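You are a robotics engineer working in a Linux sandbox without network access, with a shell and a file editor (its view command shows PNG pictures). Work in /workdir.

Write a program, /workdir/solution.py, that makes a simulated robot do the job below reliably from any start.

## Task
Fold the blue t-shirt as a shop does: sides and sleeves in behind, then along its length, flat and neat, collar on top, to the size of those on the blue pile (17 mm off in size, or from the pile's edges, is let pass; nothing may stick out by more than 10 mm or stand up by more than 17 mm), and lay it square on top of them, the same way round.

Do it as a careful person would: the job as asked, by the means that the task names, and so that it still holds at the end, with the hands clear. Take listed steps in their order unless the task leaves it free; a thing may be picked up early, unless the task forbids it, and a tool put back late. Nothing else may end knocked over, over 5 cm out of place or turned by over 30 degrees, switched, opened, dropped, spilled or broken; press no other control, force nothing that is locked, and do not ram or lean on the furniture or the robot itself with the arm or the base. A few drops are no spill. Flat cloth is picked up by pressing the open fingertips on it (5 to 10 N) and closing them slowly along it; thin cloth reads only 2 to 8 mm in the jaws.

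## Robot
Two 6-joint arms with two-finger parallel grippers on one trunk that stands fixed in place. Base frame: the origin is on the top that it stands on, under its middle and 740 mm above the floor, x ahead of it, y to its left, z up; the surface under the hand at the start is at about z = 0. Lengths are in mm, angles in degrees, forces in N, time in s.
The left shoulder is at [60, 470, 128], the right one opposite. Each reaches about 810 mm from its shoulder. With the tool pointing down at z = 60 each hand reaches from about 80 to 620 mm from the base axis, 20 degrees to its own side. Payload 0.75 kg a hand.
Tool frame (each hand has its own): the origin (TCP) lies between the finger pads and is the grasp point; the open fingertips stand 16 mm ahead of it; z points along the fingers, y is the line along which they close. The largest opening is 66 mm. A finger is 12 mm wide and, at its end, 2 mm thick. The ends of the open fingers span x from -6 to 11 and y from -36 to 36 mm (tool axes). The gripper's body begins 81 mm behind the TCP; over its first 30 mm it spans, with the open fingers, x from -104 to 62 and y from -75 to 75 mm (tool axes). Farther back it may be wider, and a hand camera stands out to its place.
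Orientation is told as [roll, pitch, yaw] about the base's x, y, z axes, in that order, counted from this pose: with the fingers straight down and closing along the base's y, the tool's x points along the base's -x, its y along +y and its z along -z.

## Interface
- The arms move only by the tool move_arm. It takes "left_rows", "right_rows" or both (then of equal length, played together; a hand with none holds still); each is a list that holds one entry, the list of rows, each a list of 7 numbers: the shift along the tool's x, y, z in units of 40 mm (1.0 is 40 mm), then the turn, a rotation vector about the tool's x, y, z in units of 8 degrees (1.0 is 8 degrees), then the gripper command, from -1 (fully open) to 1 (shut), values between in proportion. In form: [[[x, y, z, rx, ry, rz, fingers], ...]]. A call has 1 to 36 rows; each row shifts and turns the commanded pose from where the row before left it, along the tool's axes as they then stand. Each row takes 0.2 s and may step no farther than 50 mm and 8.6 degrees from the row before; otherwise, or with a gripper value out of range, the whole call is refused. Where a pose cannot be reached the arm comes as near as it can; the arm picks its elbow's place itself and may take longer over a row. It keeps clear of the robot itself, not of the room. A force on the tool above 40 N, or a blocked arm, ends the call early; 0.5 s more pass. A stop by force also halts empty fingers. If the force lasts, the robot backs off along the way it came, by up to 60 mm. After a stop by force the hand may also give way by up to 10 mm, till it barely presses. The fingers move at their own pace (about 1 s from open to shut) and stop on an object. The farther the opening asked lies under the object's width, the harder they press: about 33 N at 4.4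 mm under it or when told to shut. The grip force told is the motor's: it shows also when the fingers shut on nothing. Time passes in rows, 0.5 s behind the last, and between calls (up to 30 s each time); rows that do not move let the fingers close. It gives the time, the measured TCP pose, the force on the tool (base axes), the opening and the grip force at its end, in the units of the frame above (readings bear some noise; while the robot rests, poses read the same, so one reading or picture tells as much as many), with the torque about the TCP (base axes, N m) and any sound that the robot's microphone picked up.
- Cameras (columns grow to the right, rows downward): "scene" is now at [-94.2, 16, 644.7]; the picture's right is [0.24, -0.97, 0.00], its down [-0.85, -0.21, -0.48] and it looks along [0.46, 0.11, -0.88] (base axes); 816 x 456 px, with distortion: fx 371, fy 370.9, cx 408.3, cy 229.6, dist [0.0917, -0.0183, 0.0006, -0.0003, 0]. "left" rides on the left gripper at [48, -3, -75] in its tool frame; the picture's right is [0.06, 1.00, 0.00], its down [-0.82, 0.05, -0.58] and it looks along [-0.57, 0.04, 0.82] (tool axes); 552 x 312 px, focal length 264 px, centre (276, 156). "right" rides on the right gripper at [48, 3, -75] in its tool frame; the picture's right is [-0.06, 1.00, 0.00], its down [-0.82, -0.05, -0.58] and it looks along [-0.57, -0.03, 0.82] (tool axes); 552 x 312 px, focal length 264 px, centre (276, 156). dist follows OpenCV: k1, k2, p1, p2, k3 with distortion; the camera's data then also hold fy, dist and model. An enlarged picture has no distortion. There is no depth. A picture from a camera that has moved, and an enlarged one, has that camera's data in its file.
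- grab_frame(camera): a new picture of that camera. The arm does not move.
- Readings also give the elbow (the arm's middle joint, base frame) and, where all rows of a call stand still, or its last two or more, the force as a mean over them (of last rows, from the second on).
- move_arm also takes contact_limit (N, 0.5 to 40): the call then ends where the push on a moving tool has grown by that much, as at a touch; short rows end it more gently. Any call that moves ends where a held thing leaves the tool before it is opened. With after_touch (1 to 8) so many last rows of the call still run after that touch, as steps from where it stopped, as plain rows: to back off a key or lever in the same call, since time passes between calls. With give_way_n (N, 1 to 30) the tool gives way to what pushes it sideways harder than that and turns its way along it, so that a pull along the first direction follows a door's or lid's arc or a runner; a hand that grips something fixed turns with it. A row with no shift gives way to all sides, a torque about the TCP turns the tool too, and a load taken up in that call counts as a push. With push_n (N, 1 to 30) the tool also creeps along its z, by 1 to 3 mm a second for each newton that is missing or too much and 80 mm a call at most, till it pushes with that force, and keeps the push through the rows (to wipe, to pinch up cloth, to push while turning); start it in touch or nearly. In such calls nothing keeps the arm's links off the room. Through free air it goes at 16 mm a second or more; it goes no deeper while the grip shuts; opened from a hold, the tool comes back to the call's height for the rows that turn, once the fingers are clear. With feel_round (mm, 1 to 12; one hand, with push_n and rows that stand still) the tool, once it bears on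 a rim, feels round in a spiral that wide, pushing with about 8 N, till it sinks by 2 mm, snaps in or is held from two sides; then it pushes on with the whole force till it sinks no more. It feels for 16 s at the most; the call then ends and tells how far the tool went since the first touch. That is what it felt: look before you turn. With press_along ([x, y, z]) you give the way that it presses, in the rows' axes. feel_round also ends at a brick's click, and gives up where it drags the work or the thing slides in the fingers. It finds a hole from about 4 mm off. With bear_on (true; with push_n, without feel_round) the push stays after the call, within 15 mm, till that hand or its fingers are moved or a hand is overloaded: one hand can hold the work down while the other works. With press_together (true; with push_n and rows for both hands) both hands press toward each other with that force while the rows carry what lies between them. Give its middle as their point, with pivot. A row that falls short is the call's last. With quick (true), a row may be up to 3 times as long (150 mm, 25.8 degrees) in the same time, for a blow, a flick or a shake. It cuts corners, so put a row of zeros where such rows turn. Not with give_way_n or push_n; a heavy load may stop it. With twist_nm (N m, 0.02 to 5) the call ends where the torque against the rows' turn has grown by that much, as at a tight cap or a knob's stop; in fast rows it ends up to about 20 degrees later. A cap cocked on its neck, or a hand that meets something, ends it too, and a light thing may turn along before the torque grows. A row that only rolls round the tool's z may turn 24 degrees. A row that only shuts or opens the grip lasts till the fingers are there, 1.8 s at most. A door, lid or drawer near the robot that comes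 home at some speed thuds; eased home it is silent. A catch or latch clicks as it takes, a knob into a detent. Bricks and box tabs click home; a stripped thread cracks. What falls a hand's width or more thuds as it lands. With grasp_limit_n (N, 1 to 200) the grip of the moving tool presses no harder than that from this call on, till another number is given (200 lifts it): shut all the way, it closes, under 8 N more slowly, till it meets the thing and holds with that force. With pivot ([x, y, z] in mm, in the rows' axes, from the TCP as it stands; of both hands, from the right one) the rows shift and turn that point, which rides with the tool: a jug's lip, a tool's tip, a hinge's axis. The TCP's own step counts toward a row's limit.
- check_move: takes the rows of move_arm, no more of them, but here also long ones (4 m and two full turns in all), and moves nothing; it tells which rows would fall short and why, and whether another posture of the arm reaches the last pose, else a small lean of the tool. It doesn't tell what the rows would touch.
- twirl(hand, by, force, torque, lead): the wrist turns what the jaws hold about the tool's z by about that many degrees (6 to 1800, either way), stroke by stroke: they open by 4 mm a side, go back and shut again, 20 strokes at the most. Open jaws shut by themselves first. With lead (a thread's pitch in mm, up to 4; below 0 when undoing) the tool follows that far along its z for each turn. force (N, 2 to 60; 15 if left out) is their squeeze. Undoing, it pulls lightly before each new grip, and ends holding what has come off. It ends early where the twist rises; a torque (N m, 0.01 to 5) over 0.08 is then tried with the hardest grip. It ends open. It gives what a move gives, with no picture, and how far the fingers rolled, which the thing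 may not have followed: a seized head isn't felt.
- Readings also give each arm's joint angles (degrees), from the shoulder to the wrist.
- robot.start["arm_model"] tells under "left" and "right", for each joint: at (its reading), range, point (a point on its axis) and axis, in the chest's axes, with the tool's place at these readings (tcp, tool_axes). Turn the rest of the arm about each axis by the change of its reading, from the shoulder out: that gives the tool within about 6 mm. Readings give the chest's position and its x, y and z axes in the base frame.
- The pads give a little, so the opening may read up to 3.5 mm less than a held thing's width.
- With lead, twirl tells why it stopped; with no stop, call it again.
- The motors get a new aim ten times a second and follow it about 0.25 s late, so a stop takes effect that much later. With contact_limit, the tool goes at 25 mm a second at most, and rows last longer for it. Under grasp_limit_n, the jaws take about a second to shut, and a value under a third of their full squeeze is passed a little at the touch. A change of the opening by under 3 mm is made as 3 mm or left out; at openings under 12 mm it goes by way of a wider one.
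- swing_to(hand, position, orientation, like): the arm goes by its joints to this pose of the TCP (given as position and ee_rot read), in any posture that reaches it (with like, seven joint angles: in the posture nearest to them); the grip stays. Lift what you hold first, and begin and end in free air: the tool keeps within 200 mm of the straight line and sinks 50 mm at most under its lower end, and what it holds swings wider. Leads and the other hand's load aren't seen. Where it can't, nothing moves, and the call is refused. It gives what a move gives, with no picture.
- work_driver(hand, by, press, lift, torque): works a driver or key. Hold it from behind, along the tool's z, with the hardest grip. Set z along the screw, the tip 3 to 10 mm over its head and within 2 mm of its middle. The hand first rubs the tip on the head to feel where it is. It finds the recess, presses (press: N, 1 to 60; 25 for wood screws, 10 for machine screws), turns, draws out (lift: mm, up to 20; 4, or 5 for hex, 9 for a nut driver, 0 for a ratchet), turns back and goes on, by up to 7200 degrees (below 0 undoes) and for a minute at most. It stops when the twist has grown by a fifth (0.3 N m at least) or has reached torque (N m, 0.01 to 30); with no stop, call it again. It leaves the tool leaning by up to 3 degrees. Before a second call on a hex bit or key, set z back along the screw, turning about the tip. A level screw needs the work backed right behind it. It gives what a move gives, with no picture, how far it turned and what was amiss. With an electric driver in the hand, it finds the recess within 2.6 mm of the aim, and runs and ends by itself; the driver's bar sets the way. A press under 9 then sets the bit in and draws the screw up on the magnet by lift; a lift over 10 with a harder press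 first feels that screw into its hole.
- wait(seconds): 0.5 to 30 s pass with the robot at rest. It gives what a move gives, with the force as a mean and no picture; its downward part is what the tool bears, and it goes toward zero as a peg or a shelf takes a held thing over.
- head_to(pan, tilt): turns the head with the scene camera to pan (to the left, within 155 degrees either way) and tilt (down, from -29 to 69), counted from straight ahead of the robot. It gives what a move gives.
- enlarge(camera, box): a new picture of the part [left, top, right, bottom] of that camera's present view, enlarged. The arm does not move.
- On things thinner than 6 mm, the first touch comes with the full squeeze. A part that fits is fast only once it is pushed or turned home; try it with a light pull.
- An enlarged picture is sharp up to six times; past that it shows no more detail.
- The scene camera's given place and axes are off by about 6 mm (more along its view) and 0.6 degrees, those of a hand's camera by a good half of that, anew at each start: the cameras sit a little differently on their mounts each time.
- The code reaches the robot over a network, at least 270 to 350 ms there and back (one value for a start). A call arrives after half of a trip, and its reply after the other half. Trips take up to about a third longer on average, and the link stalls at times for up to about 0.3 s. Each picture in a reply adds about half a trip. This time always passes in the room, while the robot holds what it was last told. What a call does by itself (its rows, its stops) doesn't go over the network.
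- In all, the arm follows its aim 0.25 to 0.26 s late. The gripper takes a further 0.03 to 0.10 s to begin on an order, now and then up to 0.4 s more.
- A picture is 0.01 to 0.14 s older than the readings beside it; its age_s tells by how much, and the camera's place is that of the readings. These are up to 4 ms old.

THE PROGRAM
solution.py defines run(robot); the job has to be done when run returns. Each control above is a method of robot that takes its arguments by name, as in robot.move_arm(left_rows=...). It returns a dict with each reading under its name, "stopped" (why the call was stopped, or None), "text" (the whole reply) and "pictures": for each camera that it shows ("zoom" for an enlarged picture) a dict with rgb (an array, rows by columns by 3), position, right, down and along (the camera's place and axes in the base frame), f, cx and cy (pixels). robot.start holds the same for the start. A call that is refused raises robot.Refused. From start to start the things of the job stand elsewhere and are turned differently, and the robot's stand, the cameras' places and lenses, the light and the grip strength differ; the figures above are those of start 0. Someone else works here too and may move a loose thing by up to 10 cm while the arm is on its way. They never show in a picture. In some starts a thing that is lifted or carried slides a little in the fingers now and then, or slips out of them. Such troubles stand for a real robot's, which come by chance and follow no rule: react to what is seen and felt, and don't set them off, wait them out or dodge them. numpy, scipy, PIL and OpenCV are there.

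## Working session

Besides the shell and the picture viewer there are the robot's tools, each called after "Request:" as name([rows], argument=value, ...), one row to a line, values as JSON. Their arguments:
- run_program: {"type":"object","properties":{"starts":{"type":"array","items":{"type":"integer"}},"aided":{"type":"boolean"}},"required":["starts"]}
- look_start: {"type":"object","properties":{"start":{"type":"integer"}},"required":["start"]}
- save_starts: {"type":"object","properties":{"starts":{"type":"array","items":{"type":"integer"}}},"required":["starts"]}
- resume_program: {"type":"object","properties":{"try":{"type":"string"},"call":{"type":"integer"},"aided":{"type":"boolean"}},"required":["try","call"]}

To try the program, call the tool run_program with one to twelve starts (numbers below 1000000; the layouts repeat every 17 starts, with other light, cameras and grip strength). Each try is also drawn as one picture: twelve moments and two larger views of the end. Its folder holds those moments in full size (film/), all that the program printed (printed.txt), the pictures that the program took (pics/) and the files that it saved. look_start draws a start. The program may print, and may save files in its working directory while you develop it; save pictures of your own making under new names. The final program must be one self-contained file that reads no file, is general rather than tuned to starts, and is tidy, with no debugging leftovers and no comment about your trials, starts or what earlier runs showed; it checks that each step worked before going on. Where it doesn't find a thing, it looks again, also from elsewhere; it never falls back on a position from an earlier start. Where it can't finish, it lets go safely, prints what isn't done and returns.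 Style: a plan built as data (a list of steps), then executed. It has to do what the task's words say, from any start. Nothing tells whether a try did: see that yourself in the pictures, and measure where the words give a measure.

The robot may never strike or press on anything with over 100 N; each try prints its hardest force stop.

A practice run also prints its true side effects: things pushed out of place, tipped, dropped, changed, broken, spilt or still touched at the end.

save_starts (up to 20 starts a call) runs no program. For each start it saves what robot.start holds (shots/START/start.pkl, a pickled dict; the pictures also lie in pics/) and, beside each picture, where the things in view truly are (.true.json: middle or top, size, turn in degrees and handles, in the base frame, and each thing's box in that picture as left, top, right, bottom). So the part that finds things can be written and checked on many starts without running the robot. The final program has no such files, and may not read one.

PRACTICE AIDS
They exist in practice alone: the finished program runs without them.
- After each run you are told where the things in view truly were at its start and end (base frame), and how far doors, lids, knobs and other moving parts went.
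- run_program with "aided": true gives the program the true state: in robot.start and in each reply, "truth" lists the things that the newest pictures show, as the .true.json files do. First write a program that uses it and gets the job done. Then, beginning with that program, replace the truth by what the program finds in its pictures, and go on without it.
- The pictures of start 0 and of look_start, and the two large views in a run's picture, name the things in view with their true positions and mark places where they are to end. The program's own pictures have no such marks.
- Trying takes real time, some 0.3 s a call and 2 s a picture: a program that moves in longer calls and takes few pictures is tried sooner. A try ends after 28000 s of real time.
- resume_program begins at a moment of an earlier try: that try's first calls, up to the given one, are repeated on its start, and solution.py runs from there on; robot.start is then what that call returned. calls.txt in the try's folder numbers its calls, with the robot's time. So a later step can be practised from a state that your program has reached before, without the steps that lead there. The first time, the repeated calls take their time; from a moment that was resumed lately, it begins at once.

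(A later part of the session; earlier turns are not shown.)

```bash
cd /workdir; ls -R runs/002_start0; cat runs/002_start0/calls.txt; grep -vE '^(right_|left_|chest|head|time_s)' runs/002_start0/printed.txt | cut -c1-330; python3 -c "import mujoco; print(mujoco.__version__)"
```

```text
runs/002_start0:
calls.txt
film
film.png
pics
printed.txt
solution.py

runs/002_start0/film:
00_0s.png
01_7s.png
02_7s.png
03_13s.png
04_18s.png
05_19s.png
06_19s.png
07_22s.png
08_26s.png
09_29s.png
10_29s.png
11_29s.png

runs/002_start0/pics:
000_left.json
000_left.png
000_right.json
000_right.png
000_scene.json
000_scene.png
002_zoom.json
002_zoom.png
007_left.json
007_left.png
010_left.json
010_left.png
011_scene.json
011_scene.png
014_left.json
014_left.png
015_scene.json
015_scene.png
017_left.json
017_left.png
018_scene.json
018_scene.png
020_left.json
020_left.png
021_scene.json
021_scene.png
023_left.json
023_left.png
024_scene.json
024_scene.png
1 1.3 s head_to
2 1.6 s enlarge
3 3.0 s move_arm
4 4.0 s move_arm
5 7.2 s move_arm
6 7.5 s grab_frame
7 9.2 s move_arm
8 11.7 s move_arm
9 12.1 s grab_frame
10 12.6 s grab_frame
11 17.9 s move_arm
12 18.3 s grab_frame
13 18.8 s grab_frame
14 20.8 s move_arm
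15 21.1 s grab_frame
16 21.6 s grab_frame
17 25.2 s move_arm
18 25.6 s grab_frame
19 26.0 s grab_frame
20 28.0 s move_arm
21 28.3 s grab_frame
22 28.8 s grab_frame
[{'name': 'blue t-shirt', 'centre': [290.0, 169.0, 2.0], 'corners': [[374.0, 433.0, 3.0], [40.0, 306.0, 2.0], [80.0, -24.0, 2.0], [434.0, -68.0, 3.0]], 'top_z': 9.0, 'own_corners': [[40.0, 306.0, 2.0], [80.0, -24.0, 2.0], [434.0, -68.0, 3.0], [374.0, 433.0, 3.0]], 'lies_open': 1.0, 'neck': [491.0, 193.0, 2.0]}, {'name': 'folded 
still n=1 {} real=1.2 cmd=[('left', [316.0, 381.3, 308.8]), ('right', [395.6, -469.7, 203.4])] t=3.0 stop=None pics=[]
   left p=[316.0, 381.1, 308.9] r=[0.2, 0.7, -0.1] F=[-1.5, 0.5, -1.7] w=66.0 gf=0.1 q=[19.1, -14.4, 0.0, 89.9, 0.1, 105.3, 19.0]
   right p=[395.5, -469.3, 203.3] r=[0.1, 0.8, -0.1] F=[1.3, -0.1, 0.9] w=66.0 gf=0.2 q=[0.0, -3.8, 0.0, 99.2, 0.1, 85.4, 0.1]
still n=1 {} real=0.9 cmd=[('left', [316.0, 381.3, 308.8]), ('right', [395.6, -469.7, 203.4])] t=4.0 stop=None pics=[]
   left p=[316.0, 381.1, 308.9] r=[0.2, 0.7, -0.1] F=[-1.9, -0.1, -1.7] w=66.0 gf=0.0 q=[19.1, -14.4, 0.0, 89.9, 0.1, 105.3, 19.0]
   right p=[395.5, -469.3, 203.3] r=[0.1, 0.8, -0.1] F=[1.5, -0.3, 0.0] w=66.0 gf=0.1 q=[0.0, -3.8, 0.0, 99.2, 0.1, 85.4, 0.1]
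left joints allow a turn about the tool's z of: [190.0, -150.0]
right joints allow a turn about the tool's z of: [170.0, -170.0]
above n=11 {} real=2.8 cmd=[('left', [464.7, 285.5, 60.0])] t=7.2 stop=None pics=[]
   left p=[461.5, 288.7, 60.2] r=[0.6, 0.5, 6.8] F=[-9.6, 5.1, 0.6] w=66.0 gf=0.0 q=[24.4, 22.4, 0.0, 91.8, -0.3, 66.6, 31.3]
near n=4 {} real=1.6 cmd=[('left', [464.7, 285.5, 25.0])] t=9.2 stop=None pics=[]
   left p=[466.6, 285.5, 29.9] r=[0.0, -0.3, 6.9] F=[2.1, -1.2, 4.8] w=66.0 gf=0.2 q=[24.5, 25.4, 0.0, 93.2, -0.1, 61.2, 31.4]
push n=8 {'push_n': 7} real=16.0 cmd=[('left', [464.7, 285.5, 25.0])] t=11.7 stop=None pics=[]
   left p=[468.3, 284.9, 21.1] r=[-0.3, -0.7, 6.5] F=[-1.0, 1.3, 11.2] w=65.7 gf=0.0 q=[24.4, 26.2, 0.0, 93.8, -0.1, 59.2, 30.9]
left joints allow a turn about the tool's z of: [200.0, -140.0]
close n=10 {'push_n': 7} real=49.4 cmd=[('left', [464.7, 285.5, 25.0])] t=17.9 stop=None pics=[]
   left p=[468.3, 281.9, 18.7] r=[-0.5, -0.9, 6.9] F=[0.7, -1.3, 11.4] w=1.2 gf=32.9 q=[24.8, 26.5, 0.0, 93.9, 0.0, 58.6, 31.6]
left joints allow a turn about the tool's z of: [200.0, -140.0]
lift n=5 {} real=12.8 cmd=[('left', [464.7, 285.5, 125.0])] t=20.8 stop=None pics=[]
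   left p=[462.0, 287.4, 96.4] r=[1.0, 1.3, 7.1] F=[-0.4, 0.0, -6.6] w=1.2 gf=32.8 q=[24.5, 20.7, 0.0, 87.0, -0.2, 74.0, 31.6]
lift n=13 {} real=21.3 cmd=[('left', [314.7, 285.5, 325.0])] t=25.2 stop=None pics=[]
   left p=[315.0, 283.8, 302.1] r=[1.0, 0.7, 6.9] F=[0.6, 0.7, -6.0] w=1.2 gf=32.6 q=[36.3, -6.0, 0.0, 82.6, -0.2, 104.6, 43.0]
lift n=10 {} real=10.8 cmd=[('left', [314.7, 285.5, 525.0])] t=28.0 stop=None pics=[]
   left p=[312.5, 284.9, 400.2] r=[0.3, -0.1, 7.0] F=[-7.3, 5.5, -11.6] w=1.2 gf=33.0 q=[36.4, 1.9, 0.0, 52.7, -0.3, 125.6, 43.2]
3.10.0
```

View /workdir/runs/002_start0/film.png

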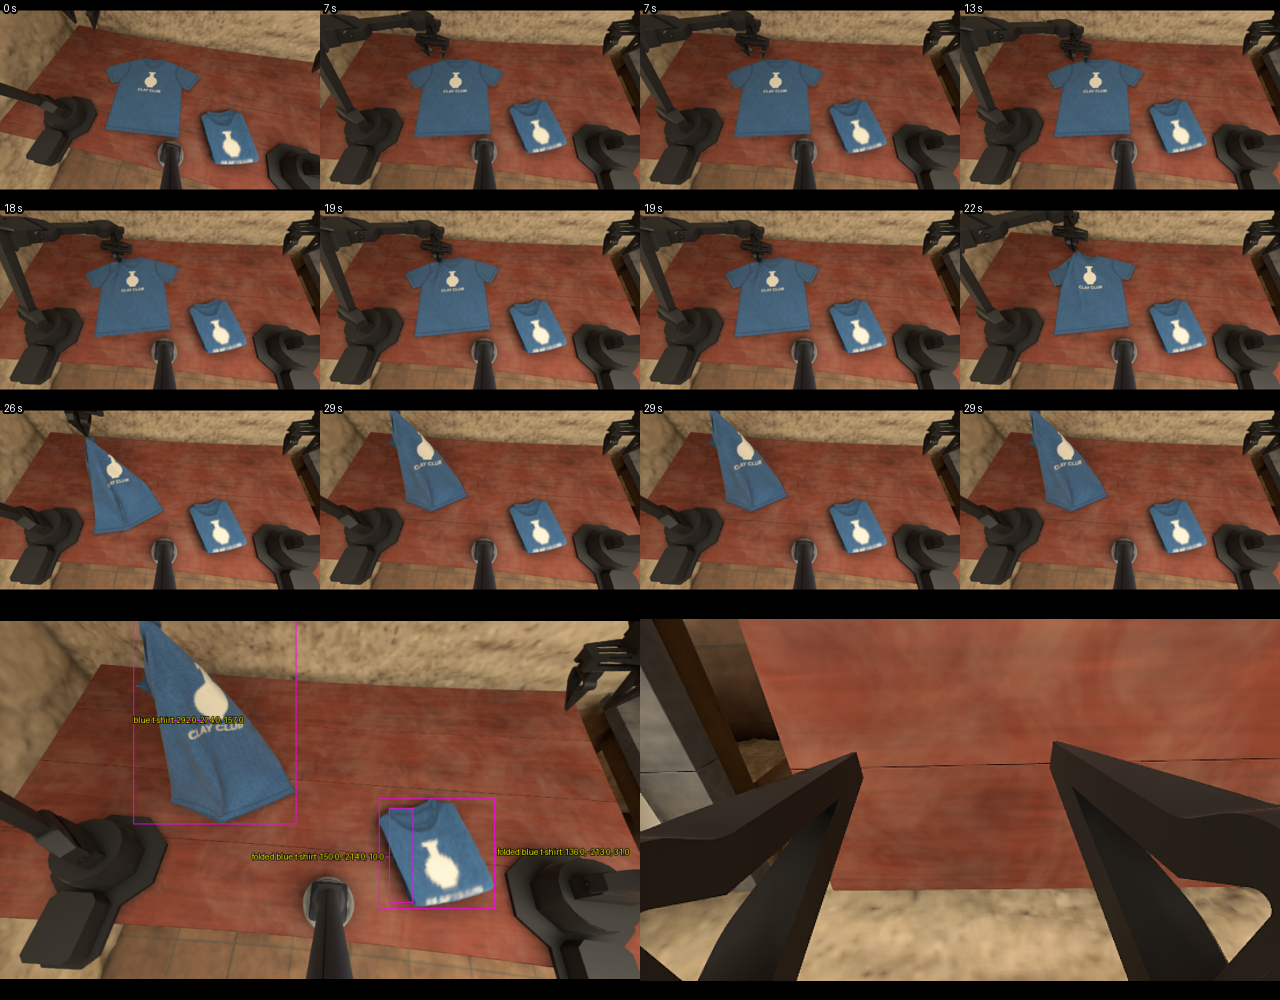

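```bash
cd /workdir; cat > dev/sheet.py <<'E'
import sys,glob,os
from PIL import Image, ImageDraw
def sheet(files,out,cols=3,w=560):
    ims=[Image.open(f).convert('RGB') for f in files]
    ims=[im.resize((w,int(im.height*w/im.width)),Image.LANCZOS) for im in ims]
    h=max(im.height for im in ims); rows=(len(ims)+cols-1)//cols
    W=Image.new('RGB',(w*cols,h*rows))
    for j,(im,f) in enumerate(zip(ims,files)):
        ImageDraw.Draw(im).text((3,3),'/'.join(f.split('/')[-3:]).replace('/pics','').replace('runs/',''),fill=(255,255,0))
        W.paste(im,(w*(j%cols),h*(j//cols)))
    W.save(out)
if __name__=='__main__':
    sheet(sys.argv[4:],sys.argv[1],int(sys.argv[2]),int(sys.argv[3]))
E
cd runs/002_start0/pics; python3 /workdir/dev/sheet.py /tmp/s.png 3 552 007_left.png 010_left.png 014_left.png 017_left.png 020_left.png 023_left.png; cat 002_zoom.json; python3 -c "
from PIL import Image; print(Image.open('002_zoom.png').size)"; grep -A40 "^time_s" ../printed.txt | sed -n 20,45p
```

```text
{"position": [-93.2, 5.7, 644.0], "right": [0.0858, -0.9963, 0.0], "down": [-0.8801, -0.0758, -0.4687], "along": [0.467, 0.0402, -0.8834], "f": 737.4, "cx": 500.4, "cy": 254.7, "age_s": 0.037}(816, 453)
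head pan, tilt: [4.9, 62.0]
still n=1 {} real=1.2 cmd=[('left', [316.0, 381.3, 308.8]), ('right', [395.6, -469.7, 203.4])] t=3.0 stop=None pics=[]
   left p=[316.0, 381.1, 308.9] r=[0.2, 0.7, -0.1] F=[-1.5, 0.5, -1.7] w=66.0 gf=0.1 q=[19.1, -14.4, 0.0, 89.9, 0.1, 105.3, 19.0]
   right p=[395.5, -469.3, 203.3] r=[0.1, 0.8, -0.1] F=[1.3, -0.1, 0.9] w=66.0 gf=0.2 q=[0.0, -3.8, 0.0, 99.2, 0.1, 85.4, 0.1]
still n=1 {} real=0.9 cmd=[('left', [316.0, 381.3, 308.8]), ('right', [395.6, -469.7, 203.4])] t=4.0 stop=None pics=[]
   left p=[316.0, 381.1, 308.9] r=[0.2, 0.7, -0.1] F=[-1.9, -0.1, -1.7] w=66.0 gf=0.0 q=[19.1, -14.4, 0.0, 89.9, 0.1, 105.3, 19.0]
   right p=[395.5, -469.3, 203.3] r=[0.1, 0.8, -0.1] F=[1.5, -0.3, 0.0] w=66.0 gf=0.1 q=[0.0, -3.8, 0.0, 99.2, 0.1, 85.4, 0.1]
time_s: 4.0
left_position: [316.0, 381.1, 308.9]
left_ee_rot: [0.2, 0.7, -0.1]
left_contact_force: [-1.9, -0.1, -1.7]
left_mean force: [-1.78, 0.01, -1.7]
left_wrist_torque: [0.02, -0.19, 0.03]
left_gripper_width: 66.0
left_gripper_force: 0.0
left_joint angles: [19.1, -14.4, 0.0, 89.9, 0.1, 105.3, 19.0]
left_elbow: [44.1, 474.8, 433.1]
right_position: [395.5, -469.3, 203.3]
right_ee_rot: [0.1, 0.8, -0.1]
right_contact_force: [1.5, -0.3, 0.0]
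right_mean force: [1.14, 0.18, 0.76]
right_wrist_torque: [-0.11, 0.08, 0.02]
right_gripper_width: 66.0
right_gripper_force: 0.1
right_joint angles: [0.0, -3.8, 0.0, 99.2, 0.1, 85.4, 0.1]
right_elbow: [100.0, -469.9, 431.1]
```

View /tmp/s.png

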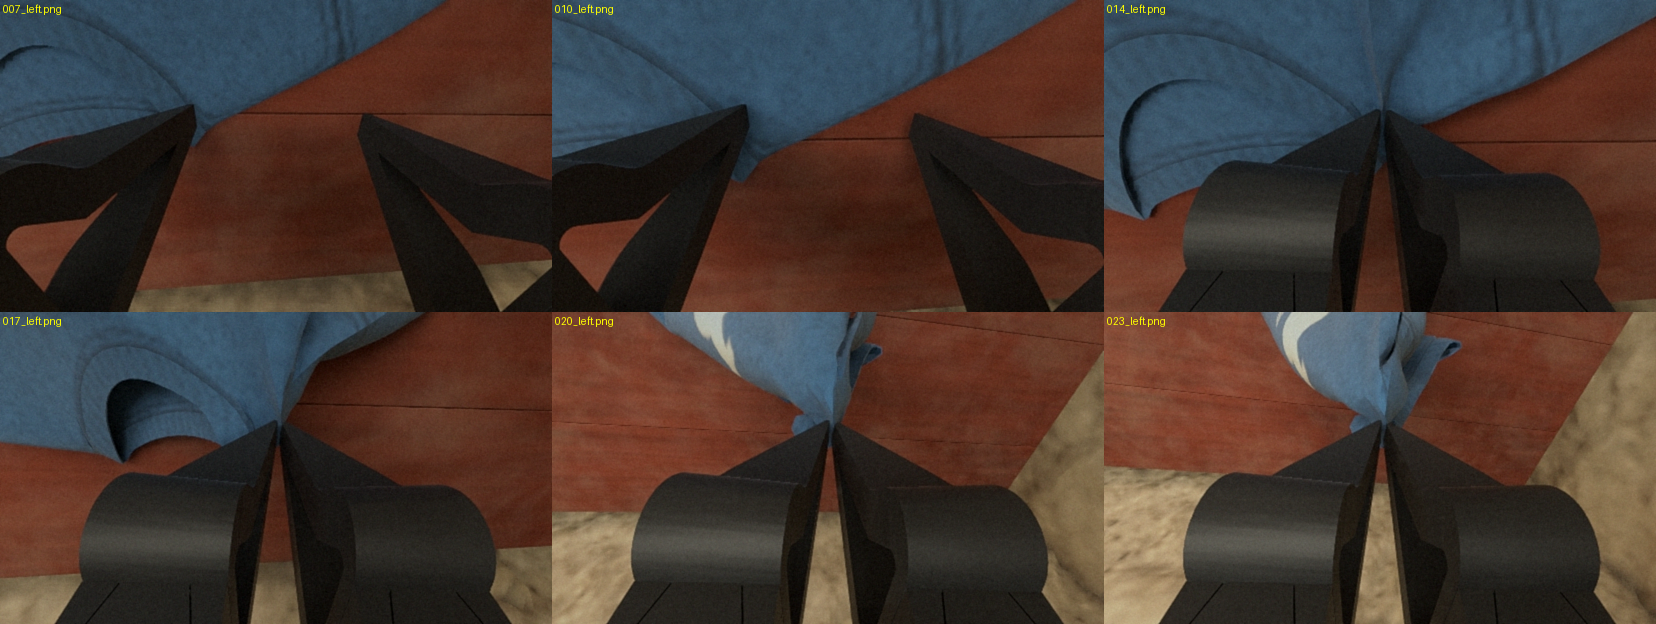

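View /workdir/runs/002_start0/pics/002_zoom.png

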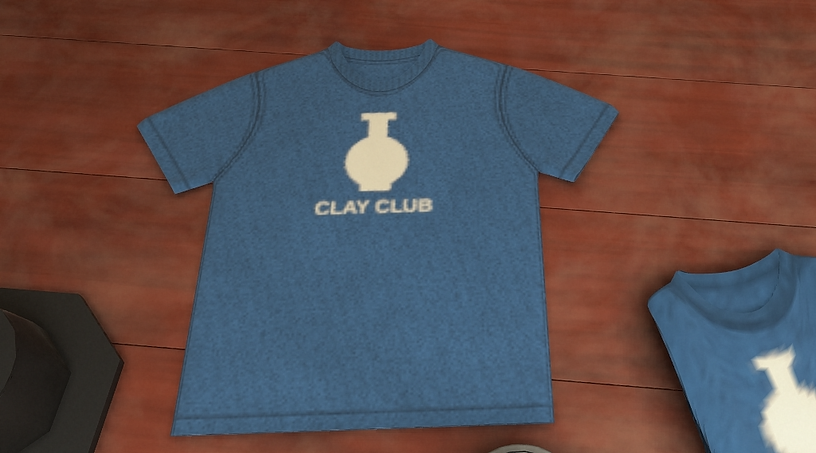

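```bash
cd /workdir; cat > dev/vis.py <<'E'
import pickle, numpy as np, cv2, json
from PIL import Image
def load(path):
    p=json.load(open(path.replace('.png','.json')))
    p={k:(np.array(v,float) if isinstance(v,list) else v) for k,v in p.items()}
    p['rgb']=np.array(Image.open(path).convert('RGB')); return p
def project(p,P):
    d=P-p['position']; x=d@p['right']; y=d@p['down']; z=d@p['along']
    z=np.maximum(z,1e-3)
    x=x/z;y=y/z
    if p.get('dist') is not None:
        k1,k2,p1,p2,k3=p['dist']; r2=np.minimum(x*x+y*y,4); g=1+k1*r2+k2*r2*r2+k3*r2**3
        x,y=x*g+2*p1*x*y+p2*(r2+2*x*x), y*g+p1*(r2+2*y*y)+2*p2*x*y
    return p['cx']+p['f']*x, p['cy']+p.get('fy',p['f'])*y
def top(p,z=0,x0=-100,x1=700,y0=-450,y1=550,s=1,grid=True):
    X,Y=np.meshgrid(np.arange(x1,x0,-s),np.arange(y1,y0,-s),indexing='ij')
    u,v=project(p,np.stack([X,Y,np.full(X.shape,z)],-1).astype(float))
    im=cv2.remap(p['rgb'],u.astype('f4'),v.astype('f4'),cv2.INTER_CUBIC)
    if grid:
        for x in range(-200,900,50):
            for y in range(-600,700,50):
                c=(int(round((y1-y)/s)),int(round((x1-x)/s))); cv2.circle(im,c,1,(255,255,0),-1)
            if x%100==0: cv2.putText(im,str(x),(2,int((x1-x)/s)+4),0,.4,(255,255,0))
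        for y in range(-600,700,100): cv2.putText(im,str(y),(int((y1-y)/s)-12,12),0,.4,(255,255,0))
    return im
E
cat > /tmp/m.py <<'E'
import sys; sys.path.insert(0,'dev')
from vis import *
p=load('runs/002_start0/pics/002_zoom.png')
hl,hr=np.array([40,306.]),np.array([80,-24.]); v=(hl-hr)/np.linalg.norm(hl-hr); u=np.array([v[1],-v[0]]); o=(hl+hr)/2
S,T=np.meshgrid(np.arange(500,-40,-.5),np.arange(300,-300,-.5),indexing='ij')
P=np.concatenate([o+S[...,None]*u+T[...,None]*v,np.full(S.shape+(1,),3)],-1)
a,b=project(p,P); im=cv2.remap(p['rgb'],a.astype('f4'),b.astype('f4'),cv2.INTER_CUBIC)
f=im.astype(float); m=((f[...,2]-f[...,0])>5).astype('u1')
m=cv2.morphologyEx(m,cv2.MORPH_OPEN,np.ones((5,5)))
c=max(cv2.findContours(m,cv2.RETR_EXTERNAL,cv2.CHAIN_APPROX_NONE)[0],key=cv2.contourArea)
ap=cv2.approxPolyDP(c,4,True)[:,0]
for x,y in ap: print(500-y/2,300-x/2); cv2.circle(im,(int(x),int(y)),4,(255,255,0),1)
for n,q in dict(sl=[374,433],sr=[434,-68],neck=[491,193],c=[290,169]).items(): print(n,(q-o)@u,(q-o)@v)
Image.fromarray(im).save('/tmp/s.png')
E
python3 /tmp/m.py
```

```text
347.5 258.5
339.5 258.5
255.5 205.5
267.5 167.5
4.0 165.0
4.0 -168.0
266.0 -169.5
268.5 -172.0
255.5 -203.5
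257.0 -208.0
343.0 -262.0
354.0 -255.5
407.5 -162.5
447.0 -66.5
457.5 -56.5
448.0 -39.0
442.5 -10.5
444.5 23.5
449.5 41.5
457.5 55.0
443.0 71.5
412.0 150.0
358.5 246.0
sl 346.8551668742017 252.09421495280228
sr 346.13317866908625 -252.4852918972398
neck 434.1254911675286 -0.24066273503847535
c 231.69804815829156 0.12033136751923879
```

View /tmp/s.png

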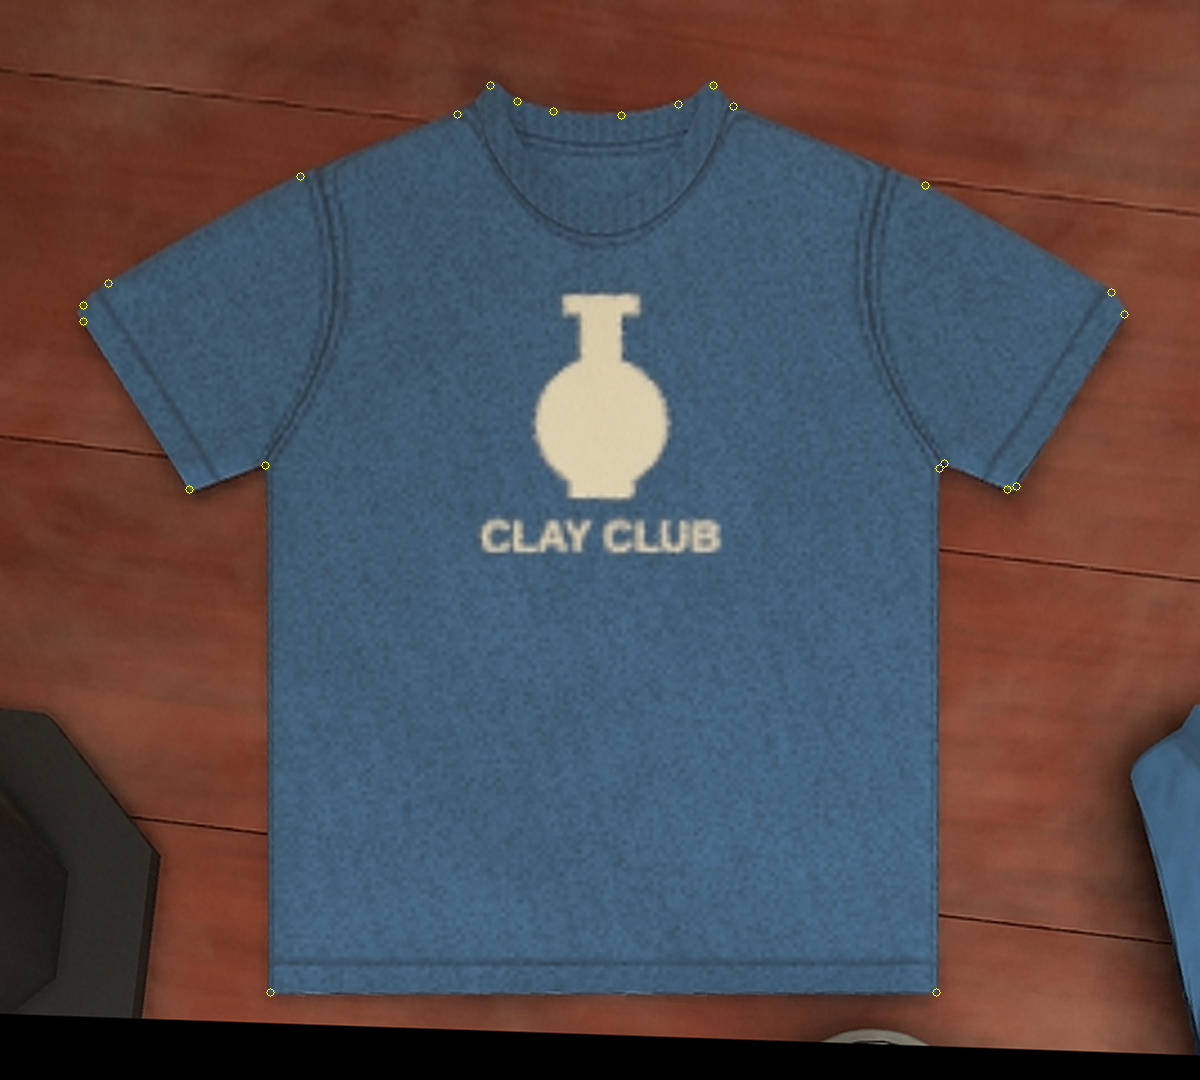

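```bash
cd /workdir; cat > dev/lib1.py <<'E'
import numpy as np, cv2, time, pickle
from scipy.spatial.transform import Rotation as Rot, Slerp
HANDS=('left','right')
R0=np.diag([-1.,1,-1]); UP=np.array([0,0,1.])
SH={'left':np.array([60,470,128.]),'right':np.array([60,-470,128.])}
TIP=16.
def rpy(r): return Rot.from_euler('xyz',r,degrees=True).as_matrix()@R0
def to_rpy(R): return Rot.from_matrix(R@R0).as_euler('xyz',degrees=True)
def dirv(a): return np.array([np.cos(np.radians(a)),np.sin(np.radians(a)),0.])
def head(v): return np.degrees(np.arctan2(v[1],v[0]))
def wrap(a): return (a+180)%360-180
def lean(v):
    """rotation that swings the downward fingers toward horizontal vector v by |v| degrees"""
    return Rot.from_rotvec(np.cross(v,UP),degrees=True).as_matrix()
def orient(yaw,tilt=(0,0,0)): return lean(np.array(tilt,float))@rpy([0,0,yaw])
def ik(h,tip,R):
    w=tip-R[:,2]*(199.7+TIP)-SH[h]; r=np.hypot(w[0],w[1]); d=np.hypot(r,w[2]); a1=head(w)
    if d>605.5 or d<60: return None
    L1,L2=305.9,300.
    up=np.degrees(np.arctan2(r,w[2])-np.arccos((L1*L1+d*d-L2*L2)/(2*L1*d)))
    bend=180-np.degrees(np.arccos((L1*L1+L2*L2-d*d)/(2*L1*L2)))
    a2=up-11.3; a4=bend+11.3
    F=Rot.from_euler('ZY',[a1,a2+a4],degrees=True).as_matrix()
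    a5,a6,a7=Rot.from_matrix(F.T@R).as_euler('ZYZ',degrees=True)
    if abs(a5)>100: a5,a6,a7=wrap(a5+180),-a6,wrap(a7+180)
    return np.array([a1,a2,a4,a5,a6,a7,d])
def ok(h,tip,R,dmax=590):
    q=ik(h,tip,R)
    return q is not None and q[6]<dmax and -98<q[1]<66 and q[2]<172 and q[4]<120
def reach(h,tip,R):
    v=tip-SH[h]; v[2]=0; v/=np.linalg.norm(v)
    for a in np.arange(0,100,1.):
        Q=lean(v*a)@R
        if ok(h,tip,Q): return Q
    print('UNREACHABLE',h,tip); return R
def show(tag,r,hands=HANDS):
    s=f"{tag} t={r.get('time_s')} stop={r.get('stopped')}"
    for h in hands:
        R=rpy(r[h+'_ee_rot']); tip=np.array(r[h+'_position'])+R[:,2]*TIP
        s+=f"\n   {h} tip={tip.round(1).tolist()} r={r[h+'_ee_rot']} F={r[h+'_contact_force']} w={r[h+'_gripper_width']} gf={r[h+'_gripper_force']} q={r[h+'_joint angles']}"
    print(s,flush=True)
class Bot:
    def __init__(s,robot,state=None):
        s.robot=robot; r=robot.start; s.last=r; s.calls=0
        s.R={h:rpy(r[h+'_ee_rot']) for h in HANDS}
        s.p={h:np.array(r[h+'_position'],float)+s.R[h][:,2]*TIP for h in HANDS}
        s.w={h:(r[h+'_gripper_width'] if r[h+'_gripper_force']<5 else 0.) for h in HANDS}
        if state:
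            for h,(p,e,w) in state.items(): s.p[h]=np.array(p); s.R[h]=rpy(e); s.w[h]=w
    def state(s): return {h:(s.p[h].round(2).tolist(),to_rpy(s.R[h]).round(3).tolist(),round(float(s.w[h]),1)) for h in HANDS}
    def tip(s,h): r=s.last; return np.array(r[h+'_position'])+rpy(r[h+'_ee_rot'])[:,2]*TIP
    def follow(s,paths,step=30,turn=7.5,n=1,tag='',**kw):
        """paths: hand -> list of (tip,R,width) keyframes, equally many"""
        paths={h:[tuple(a if a is not None else b for a,b in zip(k,(s.p[h],s.R[h],s.w[h]))) for k in ks] for h,ks in paths.items()}
        keys={h:[(s.p[h],s.R[h],s.w[h])]+list(ks) for h,ks in paths.items()}
        K=len(next(iter(keys.values()))); cost=np.zeros(K)
        for h,ks in keys.items():
            for i in range(1,K):
                a,b=ks[i-1],ks[i]; ang=np.degrees(Rot.from_matrix(a[1].T@b[1]).magnitude())
                cost[i]=max(cost[i],np.linalg.norm(np.array(b[0])-a[0])/step,ang/turn,1e-3)
        T=np.cumsum(cost); N=max(n,int(np.ceil(T[-1]-1e-6))); ts=np.minimum(np.linspace(0,T[-1],N+1),T[-1]); rows={}
        for h,ks in keys.items():
            P=np.array([k[0] for k in ks],float); P=np.stack([np.interp(ts,T,P[:,j]) for j in range(3)],1)
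            Rs=Slerp(T,Rot.from_matrix([k[1] for k in ks]))(ts).as_matrix(); W=np.interp(ts,T,[k[2] for k in ks])
            C=P-Rs[:,:,2]*TIP; rows[h]=[]
            for i in range(N):
                rows[h].append([*map(float,Rs[i].T@(C[i+1]-C[i])/40),*map(float,Rot.from_matrix(Rs[i].T@Rs[i+1]).as_rotvec(degrees=True)/8),float(np.clip(1-W[i+1]/33,-1,1))])
                if not ok(h,P[i+1],Rs[i+1],603): print('  warn unreachable',h,i,P[i+1].round(),ik(h,P[i+1],Rs[i+1]))
            s.p[h],s.R[h],s.w[h]=P[-1],Rs[-1],W[-1]
        for i in range(0,N,36):
            t=time.time()
            r=s.robot.move_arm(**{h+'_rows':[v[i:i+36]] for h,v in rows.items()},**kw); s.calls+=1
            show(f"[{s.calls}] {tag} n={N} {kw} real={time.time()-t:.1f} cmd={s.state()}",r,paths)
            if r['stopped'] or 'short' in r['text']: print(r['text'])
        s.last=r
        return r
    def go(s,step=30,n=1,tag='',**kw):
        return s.follow({h:[kw.pop(h)] for h in HANDS if h in kw},step=step,n=n,tag=tag,**kw)
    def pic(s,*cams):
        for c in cams: r=s.robot.grab_frame(camera=c); s.calls+=1
        return r
    def pinch(s,grips,force=7,hover=14,pics=True):
        """grips: hand -> (tip,R,width)"""
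        s.go(tag='hover',step=20,**{h:(p+UP*hover,R,w) for h,(p,R,w) in grips.items()})
        F0={h:s.last[h+'_contact_force'][2] for h in grips}
        fix={h:(grips[h][0]-s.tip(h))*[1,1,0] for h in grips}
        s.go(tag='press',step=10,**{h:(p+fix[h]*.7-UP*8,R,w) for h,(p,R,w) in grips.items()})
        for i in range(3):
            miss={h:np.clip(F0[h],2,8)+force-s.last[h+'_contact_force'][2] for h in grips}
            if max(abs(m) for m in miss.values())<2.5: break
            s.go(tag='press',step=10,**{h:(s.p[h]-UP*np.clip(miss[h]*.9,-6,6),None,None) for h in grips})
        if pics: s.pic(*grips)
        s.follow({h:[(None,None,0)] for h in grips},n=6,tag='close')
        if pics: s.pic(*grips)
def truth(r,name='blue t-shirt'): return [t for t in r['truth'] if t['name']==name]
E
cat > /tmp/t.py <<'E'
exec(open('dev/lib1.py').read())
for h,p,e in [('left',[316.0, 381.3, 308.8],[0.2, 0.7, -0.1]),('left',[468.3, 281.9, 18.7],[-0.5, -0.9, 6.9]),('right',[395.6, -469.7, 203.4],[0,0.8,-.1])]:
    R=rpy(e); print(ik(h,np.array(p)+R[:,2]*16,R).round(1))
print(orient(0,(30,0,0))[:,2])
E
python3 /tmp/t.py
```

```text
[-19.1 -14.5  90.   -0.  105.2 -19.  468.6]
[-2.48e+01  2.64e+01  9.40e+01  1.00e-01  5.86e+01 -3.17e+01  4.55e+02]
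[ 0.000e+00 -3.800e+00  9.920e+01  0.000e+00  8.540e+01  1.000e-01
  4.361e+02]
[ 0.5        0.        -0.8660254]
```

```bash
cd /workdir; cat dev/lib1.py > solution.py; cat >> solution.py <<'E'
def run(robot):
    b=Bot(robot)
    c=np.array(truth(robot.start)[0]['own_corners'],float); c[:,2]=0
    o=(c[0]+c[1])/2; v=(c[0]-c[1])/np.linalg.norm(c[0]-c[1]); u=np.array([v[1],-v[0],0]); th0=head(u)
    robot.head_to(pan=15,tilt=58); b.calls+=1
    H0=o+15*u-158*v; S0=o+337*u-238*v
    yl=th0-65
    for tl in range(0,50,2):
        RL=orient(yl,dirv(yl)*tl)
        if ok('left',S0,RL,585): break
    RR=orient(th0,dirv(th0+180)*20)
    print('tilt',tl,H0,S0)
    b.go(tag='over',step=45,left=(S0+UP*70,RL,34),right=(H0+UP*70,RR,34))
    b.pic('left','right')
    b.pinch({'left':(S0,RL,34),'right':(H0,RR,34)})
    def pose(H,th,e,k):
        H=np.array(H,float); w=dirv(th-90)*np.cos(np.radians(e))+UP*np.sin(np.radians(e)); S=H+dirv(th)*318+w*80
        return (S,reach('left',S,orient(yl+th-th0,dirv(yl+th-th0)*tl*(1-k))),0),(H,reach('right',H,orient(th,dirv(th+180)*20*(1-k))),0)
    def path(keys,m=4,**kw):
        keys=np.array(keys,float); ts=np.linspace(0,len(keys)-1,(len(keys)-1)*m+1)[1:]
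        K=np.stack([np.interp(ts,np.arange(len(keys)),keys[:,j]) for j in range(keys.shape[1])],1)
        P=[pose(k[:3],*k[3:]) for k in K]
        b.follow({'left':[p[0] for p in P],'right':[p[1] for p in P]},**kw)
    k0=[*H0,th0,0,0]; k1=[H0[0]+25,H0[1]+15,70,th0+8,40,.3]; k2=[260,10,250,55,85,1]; k3=[440,0,440,90,90,1]; k4=[560,0,430,90,90,1]
    path([k0,k1,k2],tag='lift',step=35); b.pic('scene')
    path([k2,k3,k4],tag='hang',step=35); b.pic('scene')
    k5=[350,0,230,90,100,1]; k6=[165,0,45,90,120,1]
    path([k4,k5],tag='lay'); b.pic('scene')
    path([k5,k6],tag='lay'); b.pic('scene')
    k7=[205,0,55,90,80,1]; k8=[240,0,35,90,35,1]; k9=[255,0,12,90,0,1]
    path([k6,k7,k8,k9],tag='fold',step=20); b.pic('scene','left','right')
    b.go(tag='open',left=(None,None,30),right=(None,None,30),n=3)
    b.go(tag='up',left=(b.p['left']+UP*80,None,None),right=(b.p['right']+UP*80,None,None))
    b.go(tag='away',step=45,left=([380,480,220],orient(0),None),right=([330,-330,220],orient(90),None))
    b.pic('scene')
E
```

```text
(no output)
```

Request:
run_program(starts=[0,1,4], aided=true)

```text
start 0: the program ran to its end; ended at 53 s after 29 calls; force stops 0; side effects: none; picture: runs/003_start0/film.png
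truly, at the start (base frame, mm): blue t-shirt middle [290.0, 169.0, 2.0], its own corners (two of the hem, then the upper outer ends) [[40.0, 306.0, 2.0], [80.0, -24.0, 2.0], [434.0, -68.0, 3.0], [374.0, 433.0, 3.0]], the middle of its top edge [491.0, 193.0, 2.0], 100% lying open; folded blue t-shirt middle [136.0, -213.0, 31.0], turned -72.0 degrees; folded blue t-shirt middle [150.0, -214.0, 10.0], turned -74.0 degrees
truly, at the end (base frame, mm): blue t-shirt middle [365.0, 320.0, 17.0], its own corners (two of the hem, then the upper outer ends) [[542.0, 255.0, 2.0], [369.0, 371.0, 1.0], [342.0, 340.0, 21.0], [523.0, 310.0, 11.0]], the middle of its top edge [297.0, 295.0, 2.0], 31% lying open; folded blue t-shirt middle [136.0, -213.0, 31.0], turned -72.0 degrees; folded blue t-shirt middle [150.0, -214.0, 10.0], turned -74.0 degrees
, 308.78], [0.0, 0.0, 25.0], 0.0), 'right': ([350.0, 0.0, 230.0], [-7.459, -11.881, 90.777], 0.0)} t=32.7 stop=None
   left tip=[337.9, 317.2, 321.1] r=[0.7, 0.1, 24.9] F=[8.3, -5.7, 8.0] w=1.8 gf=33.3 q=[29.0, -4.0, 0.0, 73.5, -0.3, 111.2, 53.8]
   right tip=[354.8, -0.2, 248.3] r=[-8.2, -11.3, 91.1] F=[-3.9, -4.9, -1.3] w=0.0 gf=22.7 q=[58.2, 38.5, 0.0, 25.5, -0.8, 102.2, -32.4]
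[20] lay n=10 {} real=20.2 cmd={'left': ([125.0, 318.0, 114.28], [0.0, 0.0, 25.0], 0.0), 'right': ([165.0, 0.0, 45.0], [0.0, 0.0, 90.0], 0.0)} t=36.0 stop=None
   left tip=[127.1, 316.7, 130.2] r=[0.3, -0.5, 25.1] F=[2.6, -4.6, 3.1] w=1.8 gf=33.6 q=[67.0, -35.4, 0.0, 137.2, -0.5, 78.5, 92.1]
   right tip=[173.7, -5.2, 50.9] r=[-0.3, 2.2, 90.0] F=[3.1, 14.3, -2.0] w=0.0 gf=22.1 q=[76.7, 29.8, 0.0, 78.1, -0.9, 74.2, -13.1]
[22] fold n=14 {} real=30.9 cmd={'left': ([335.0, 318.0, 12.0], [0.0, 0.0, 25.0], 0.0), 'right': ([255.0, 0.0, 12.0], [0.0, 0.0, 90.0], 0.0)} t=40.1 stop=None
   left tip=[336.9, 317.3, 29.6] r=[-0.2, -0.5, 25.1] F=[0.6, -1.7, 4.0] w=1.8 gf=33.4 q=[29.0, 2.8, 0.0, 123.9, -0.3, 52.9, 54.3]
   right tip=[261.6, -6.5, 28.3] r=[-0.3, 1.3, 89.9] F=[-5.1, -12.2, 0.0] w=0.0 gf=22.2 q=[66.8, 35.9, 0.0, 72.0, -0.8, 73.3, -22.9]
[26] open n=3 {} real=47.8 cmd={'left': ([335.0, 318.0, 12.0], [0.0, 0.0, 25.0], 30.0), 'right': ([255.0, 0.0, 12.0], [0.0, 0.0, 90.0], 30.0)} t=48.3 stop=None
   left tip=[335.4, 318.8, 26.6] r=[0.0, -0.3, 25.1] F=[-0.8, 1.0, 1.5] w=30.3 gf=0.0 q=[28.9, 3.0, 0.0, 124.4, -0.3, 52.5, 54.2]
   right tip=[262.6, -4.8, 27.9] r=[-0.3, 1.0, 90.0] F=[-3.5, -6.8, 0.8] w=30.0 gf=0.0 q=[66.8, 36.1, 0.0, 71.8, -0.7, 73.0, -23.0]
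[27] up n=3 {} real=10.3 cmd={'left': ([335.0, 318.0, 92.0], [0.0, 0.0, 25.0], 30.0), 'right': ([255.0, 0.0, 92.0], [0.0, 0.0, 90.0], 30.0)} t=49.7 stop=None
   left tip=[334.1, 320.2, 100.1] r=[1.0, 0.3, 25.2] F=[0.0, 0.5, -4.6] w=30.3 gf=0.0 q=[28.9, -3.9, 0.0, 116.5, -0.3, 68.3, 54.1]
   right tip=[261.8, -6.0, 93.2] r=[0.3, 2.6, 89.9] F=[1.3, 1.7, -5.5] w=30.0 gf=0.1 q=[66.8, 34.1, 0.0, 62.5, -0.7, 85.9, -23.1]
[28] away n=9 {} real=3.2 cmd={'left': ([380.0, 480.0, 220.0], [0.0, 0.0, 0.0], 30.0), 'right': ([330.0, -330.0, 220.0], [0.0, 0.0, 90.0], 30.0)} t=52.5 stop=None
   left tip=[378.3, 479.7, 231.1] r=[-0.2, 0.2, 0.4] F=[-8.0, -0.1, -5.5] w=30.3 gf=0.0 q=[-1.9, -7.5, 0.0, 94.9, 0.2, 92.9, -1.6]
   right tip=[337.0, -329.9, 235.1] r=[0.8, 1.0, 89.9] F=[1.0, 0.1, -5.0] w=30.0 gf=0.1 q=[27.2, -8.4, 0.0, 95.1, -0.6, 94.4, -62.8]

start 1: the program ran to its end; ended at 51 s after 28 calls; force stops 0; side effects: none; picture: runs/003_start1/film.png
truly, at the start (base frame, mm): blue t-shirt middle [291.0, 87.0, 2.0], its own corners (two of the hem, then the upper outer ends) [[37.0, 216.0, 2.0], [87.0, -113.0, 2.0], [443.0, -145.0, 3.0], [366.0, 354.0, 3.0]], the middle of its top edge [492.0, 118.0, 2.0], 100% lying open; folded blue t-shirt middle [253.0, -287.0, 31.0], turned -92.0 degrees; folded blue t-shirt middle [263.0, -297.0, 10.0], turned -94.0 degrees
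truly, at the end (base frame, mm): blue t-shirt middle [289.0, 212.0, 9.0], its own corners (two of the hem, then the upper outer ends) [[436.0, 12.0, 2.0], [269.0, -7.0, 10.0], [343.0, 326.0, 9.0], [446.0, 348.0, 1.0]], the middle of its top edge [265.0, 340.0, 10.0], 62% lying open; folded blue t-shirt middle [253.0, -287.0, 31.0], turned -92.0 degrees; folded blue t-shirt middle [263.0, -297.0, 10.0], turned -94.0 degrees
er_force: 30.7
left_joint angles: [65.5, -34.5, 0.0, 139.6, -0.5, 75.2, 90.6]
left_elbow: [10.0, 580.1, 409.0]
right_position: [172.3, -3.0, 51.9]
right_ee_rot: [-0.4, 2.0, 90.2]
right_contact_force: [2.6, 14.8, -0.5]
right_wrist_torque: [-0.24, 0.08, -0.03]
right_gripper_width: 2.9
right_gripper_force: 30.6
right_joint angles: [76.8, 30.9, 0.0, 79.2, -0.9, 71.8, -13.1]
right_elbow: [107.0, -270.1, 355.0]
right hand out of reach, approached as far as the arm can: row 10 (row 10: the arm would meet the robot's body; short by 9.0 mm and 0.0 degrees)
left joints allow a turn about the tool's z of: [260.0, -80.0]
right joints allow a turn about the tool's z of: [180.0, -160.0]
chest position: [-0.2, 0.1, 128.0]
chest axes: [[1.0, 0.0, 0.0], [0.0, 1.0, 0.0], [0.0, 0.0, 1.0]]
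head pan, tilt: [14.9, 58.1]
[21] fold n=14 {} real=24.6 cmd={'left': ([335.0, 318.0, 12.0], [0.0, 0.0, 25.0], 0.0), 'right': ([255.0, 0.0, 12.0], [0.0, 0.0, 90.0], 0.0)} t=37.6 stop=None
   left tip=[334.2, 319.8, 15.0] r=[0.2, -0.3, 24.8] F=[-3.7, 0.4, 2.2] w=2.4 gf=30.4 q=[29.0, 4.4, 0.0, 125.4, -0.4, 50.2, 54.0]
   right tip=[261.1, -3.2, 14.5] r=[-0.3, 1.4, 90.0] F=[-5.2, -11.4, 1.0] w=2.9 gf=31.2 q=[67.1, 37.5, 0.0, 72.0, -0.9, 71.8, -22.7]
[25] open n=3 {} real=54.5 cmd={'left': ([335.0, 318.0, 12.0], [0.0, 0.0, 25.0], 30.0), 'right': ([255.0, 0.0, 12.0], [0.0, 0.0, 90.0], 30.0)} t=46.4 stop=None
   left tip=[335.1, 319.5, 14.1] r=[0.1, -0.4, 24.8] F=[-2.8, 1.0, 1.4] w=30.2 gf=0.1 q=[28.9, 4.6, 0.0, 125.4, -0.4, 50.0, 54.0]
   right tip=[261.8, -2.9, 14.6] r=[-0.4, 1.3, 90.0] F=[2.1, 5.4, 1.1] w=29.8 gf=0.1 q=[67.0, 37.5, 0.0, 71.9, -1.0, 71.7, -22.7]
[26] up n=3 {} real=10.4 cmd={'left': ([335.0, 318.0, 92.0], [0.0, 0.0, 25.0], 30.0), 'right': ([255.0, 0.0, 92.0], [0.0, 0.0, 90.0], 30.0)} t=47.8 stop=None
   left tip=[333.8, 319.5, 84.9] r=[1.1, 0.3, 24.8] F=[-0.1, -1.0, -5.3] w=30.2 gf=0.0 q=[29.0, -2.6, 0.0, 118.2, -0.4, 65.4, 53.9]
   right tip=[261.5, -3.1, 78.0] r=[0.0, 2.5, 90.0] F=[0.3, 1.1, -4.9] w=29.8 gf=0.0 q=[67.1, 35.0, 0.0, 63.9, -1.0, 83.5, -22.9]
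[27] away n=9 {} real=2.8 cmd={'left': ([380.0, 480.0, 220.0], [0.0, 0.0, 0.0], 30.0), 'right': ([330.0, -330.0, 220.0], [0.0, 0.0, 90.0], 30.0)} t=50.4 stop=None
   left tip=[376.3, 479.3, 219.1] r=[-0.1, -0.1, 0.2] F=[-7.0, -1.0, -4.9] w=30.2 gf=0.1 q=[-1.8, -8.2, 0.0, 97.9, 0.1, 90.2, -1.6]
   right tip=[338.8, -330.2, 224.0] r=[-0.2, 0.5, 89.9] F=[7.2, 3.9, 3.4] w=29.8 gf=0.1 q=[27.0, -9.0, 0.0, 97.9, -0.6, 91.2, -63.0]

start 4: the program ran to its end; ended at 57 s after 29 calls; force stops 0; side effects: none; picture: runs/003_start4/film.png
truly, at the start (base frame, mm): blue t-shirt middle [276.0, 220.0, 2.0], its own corners (two of the hem, then the upper outer ends) [[2.0, 301.0, 2.0], [112.0, -14.0, 2.0], [467.0, 20.0, 3.0], [301.0, 496.0, 3.0]], the middle of its top edge [467.0, 287.0, 2.0], 100% lying open; folded blue t-shirt middle [192.0, -231.0, 31.0], turned -89.0 degrees; folded blue t-shirt middle [203.0, -239.0, 10.0], turned -92.0 degrees
truly, at the end (base frame, mm): blue t-shirt middle [297.0, 204.0, 7.0], its own corners (two of the hem, then the upper outer ends) [[409.0, -31.0, 2.0], [268.0, -2.0, 5.0], [347.0, 322.0, 6.0], [500.0, 314.0, 1.0]], the middle of its top edge [244.0, 382.0, 2.0], 69% lying open; folded blue t-shirt middle [192.0, -231.0, 31.0], turned -89.0 degrees; folded blue t-shirt middle [203.0, -239.0, 10.0], turned -92.0 degrees
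ipper_force: 29.2
left_joint angles: [67.0, -35.0, 0.0, 139.8, -0.3, 75.3, 92.0]
left_elbow: [12.2, 582.8, 408.0]
right_position: [171.6, 2.6, 62.5]
right_ee_rot: [0.1, 0.5, 90.1]
right_contact_force: [2.8, 12.0, -1.2]
right_wrist_torque: [-0.19, 0.06, -0.02]
right_gripper_width: 2.9
right_gripper_force: 29.8
right_joint angles: [76.7, 30.3, 0.0, 78.0, 0.0, 72.2, -13.4]
right_elbow: [107.0, -272.0, 356.9]
right hand out of reach, approached as far as the arm can: row 10 (row 10: the arm would meet the robot's body; short by 7.0 mm and 0.0 degrees)
left joints allow a turn about the tool's z of: [260.0, -80.0]
right joints allow a turn about the tool's z of: [180.0, -160.0]
chest position: [0.0, 0.1, 127.9]
chest axes: [[1.0, 0.0, 0.0], [0.0, 1.0, 0.0], [0.0, 0.0, 1.0]]
head pan, tilt: [15.1, 57.9]
[22] fold n=14 {} real=40.4 cmd={'left': ([335.0, 318.0, 12.0], [0.0, 0.0, 25.0], 0.0), 'right': ([255.0, 0.0, 12.0], [0.0, 0.0, 90.0], 0.0)} t=39.8 stop=None
   left tip=[336.4, 317.3, 15.1] r=[-0.2, -0.4, 24.7] F=[-0.1, -1.8, 4.0] w=2.6 gf=28.8 q=[29.0, 4.6, 0.0, 125.0, -0.2, 50.0, 53.8]
   right tip=[260.7, -0.1, 21.8] r=[-0.3, -0.2, 90.1] F=[-3.0, -7.2, 2.2] w=2.9 gf=28.9 q=[66.9, 36.4, 0.0, 72.4, -0.2, 71.0, -23.1]
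[26] open n=3 {} real=62.5 cmd={'left': ([335.0, 318.0, 12.0], [0.0, 0.0, 25.0], 30.0), 'right': ([255.0, 0.0, 12.0], [0.0, 0.0, 90.0], 30.0)} t=52.6 stop=None
   left tip=[335.1, 318.3, 12.2] r=[0.0, -0.2, 24.9] F=[-1.7, 0.3, 2.0] w=30.4 gf=0.0 q=[29.0, 4.8, 0.0, 125.4, -0.1, 49.7, 54.0]
   right tip=[261.2, 0.7, 20.2] r=[-0.2, -0.4, 90.1] F=[-0.5, -1.1, 1.6] w=29.4 gf=0.1 q=[66.9, 36.6, 0.0, 72.3, -0.1, 70.7, -23.2]
[27] up n=3 {} real=7.2 cmd={'left': ([335.0, 318.0, 92.0], [0.0, 0.0, 25.0], 30.0), 'right': ([255.0, 0.0, 92.0], [0.0, 0.0, 90.0], 30.0)} t=54.1 stop=None
   left tip=[333.6, 320.1, 85.5] r=[0.9, 0.5, 24.8] F=[0.3, -0.9, -5.9] w=30.4 gf=0.1 q=[28.8, -2.7, 0.0, 118.3, -0.1, 65.5, 53.7]
   right tip=[260.5, -0.6, 85.5] r=[0.4, 1.1, 90.1] F=[0.5, 2.1, -5.0] w=29.4 gf=0.1 q=[66.9, 34.1, 0.0, 63.8, -0.1, 83.3, -23.2]
[28] away n=9 {} real=2.5 cmd={'left': ([380.0, 480.0, 220.0], [0.0, 0.0, 0.0], 30.0), 'right': ([330.0, -330.0, 220.0], [0.0, 0.0, 90.0], 30.0)} t=56.7 stop=None
   left tip=[379.3, 479.6, 218.0] r=[-0.3, 0.1, 0.0] F=[-8.2, -0.5, -5.0] w=30.4 gf=0.0 q=[-1.9, -7.5, 0.0, 97.4, 0.3, 90.2, -2.0]
   right tip=[336.6, -329.4, 219.8] r=[0.8, -0.5, 89.9] F=[3.3, 1.5, -1.7] w=29.4 gf=0.0 q=[26.4, -9.0, 0.0, 98.6, 0.7, 90.9, -63.5]
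```

```bash
ls /workdir/runs
```

```text
002_start0
003_start0
003_start1
003_start4
```

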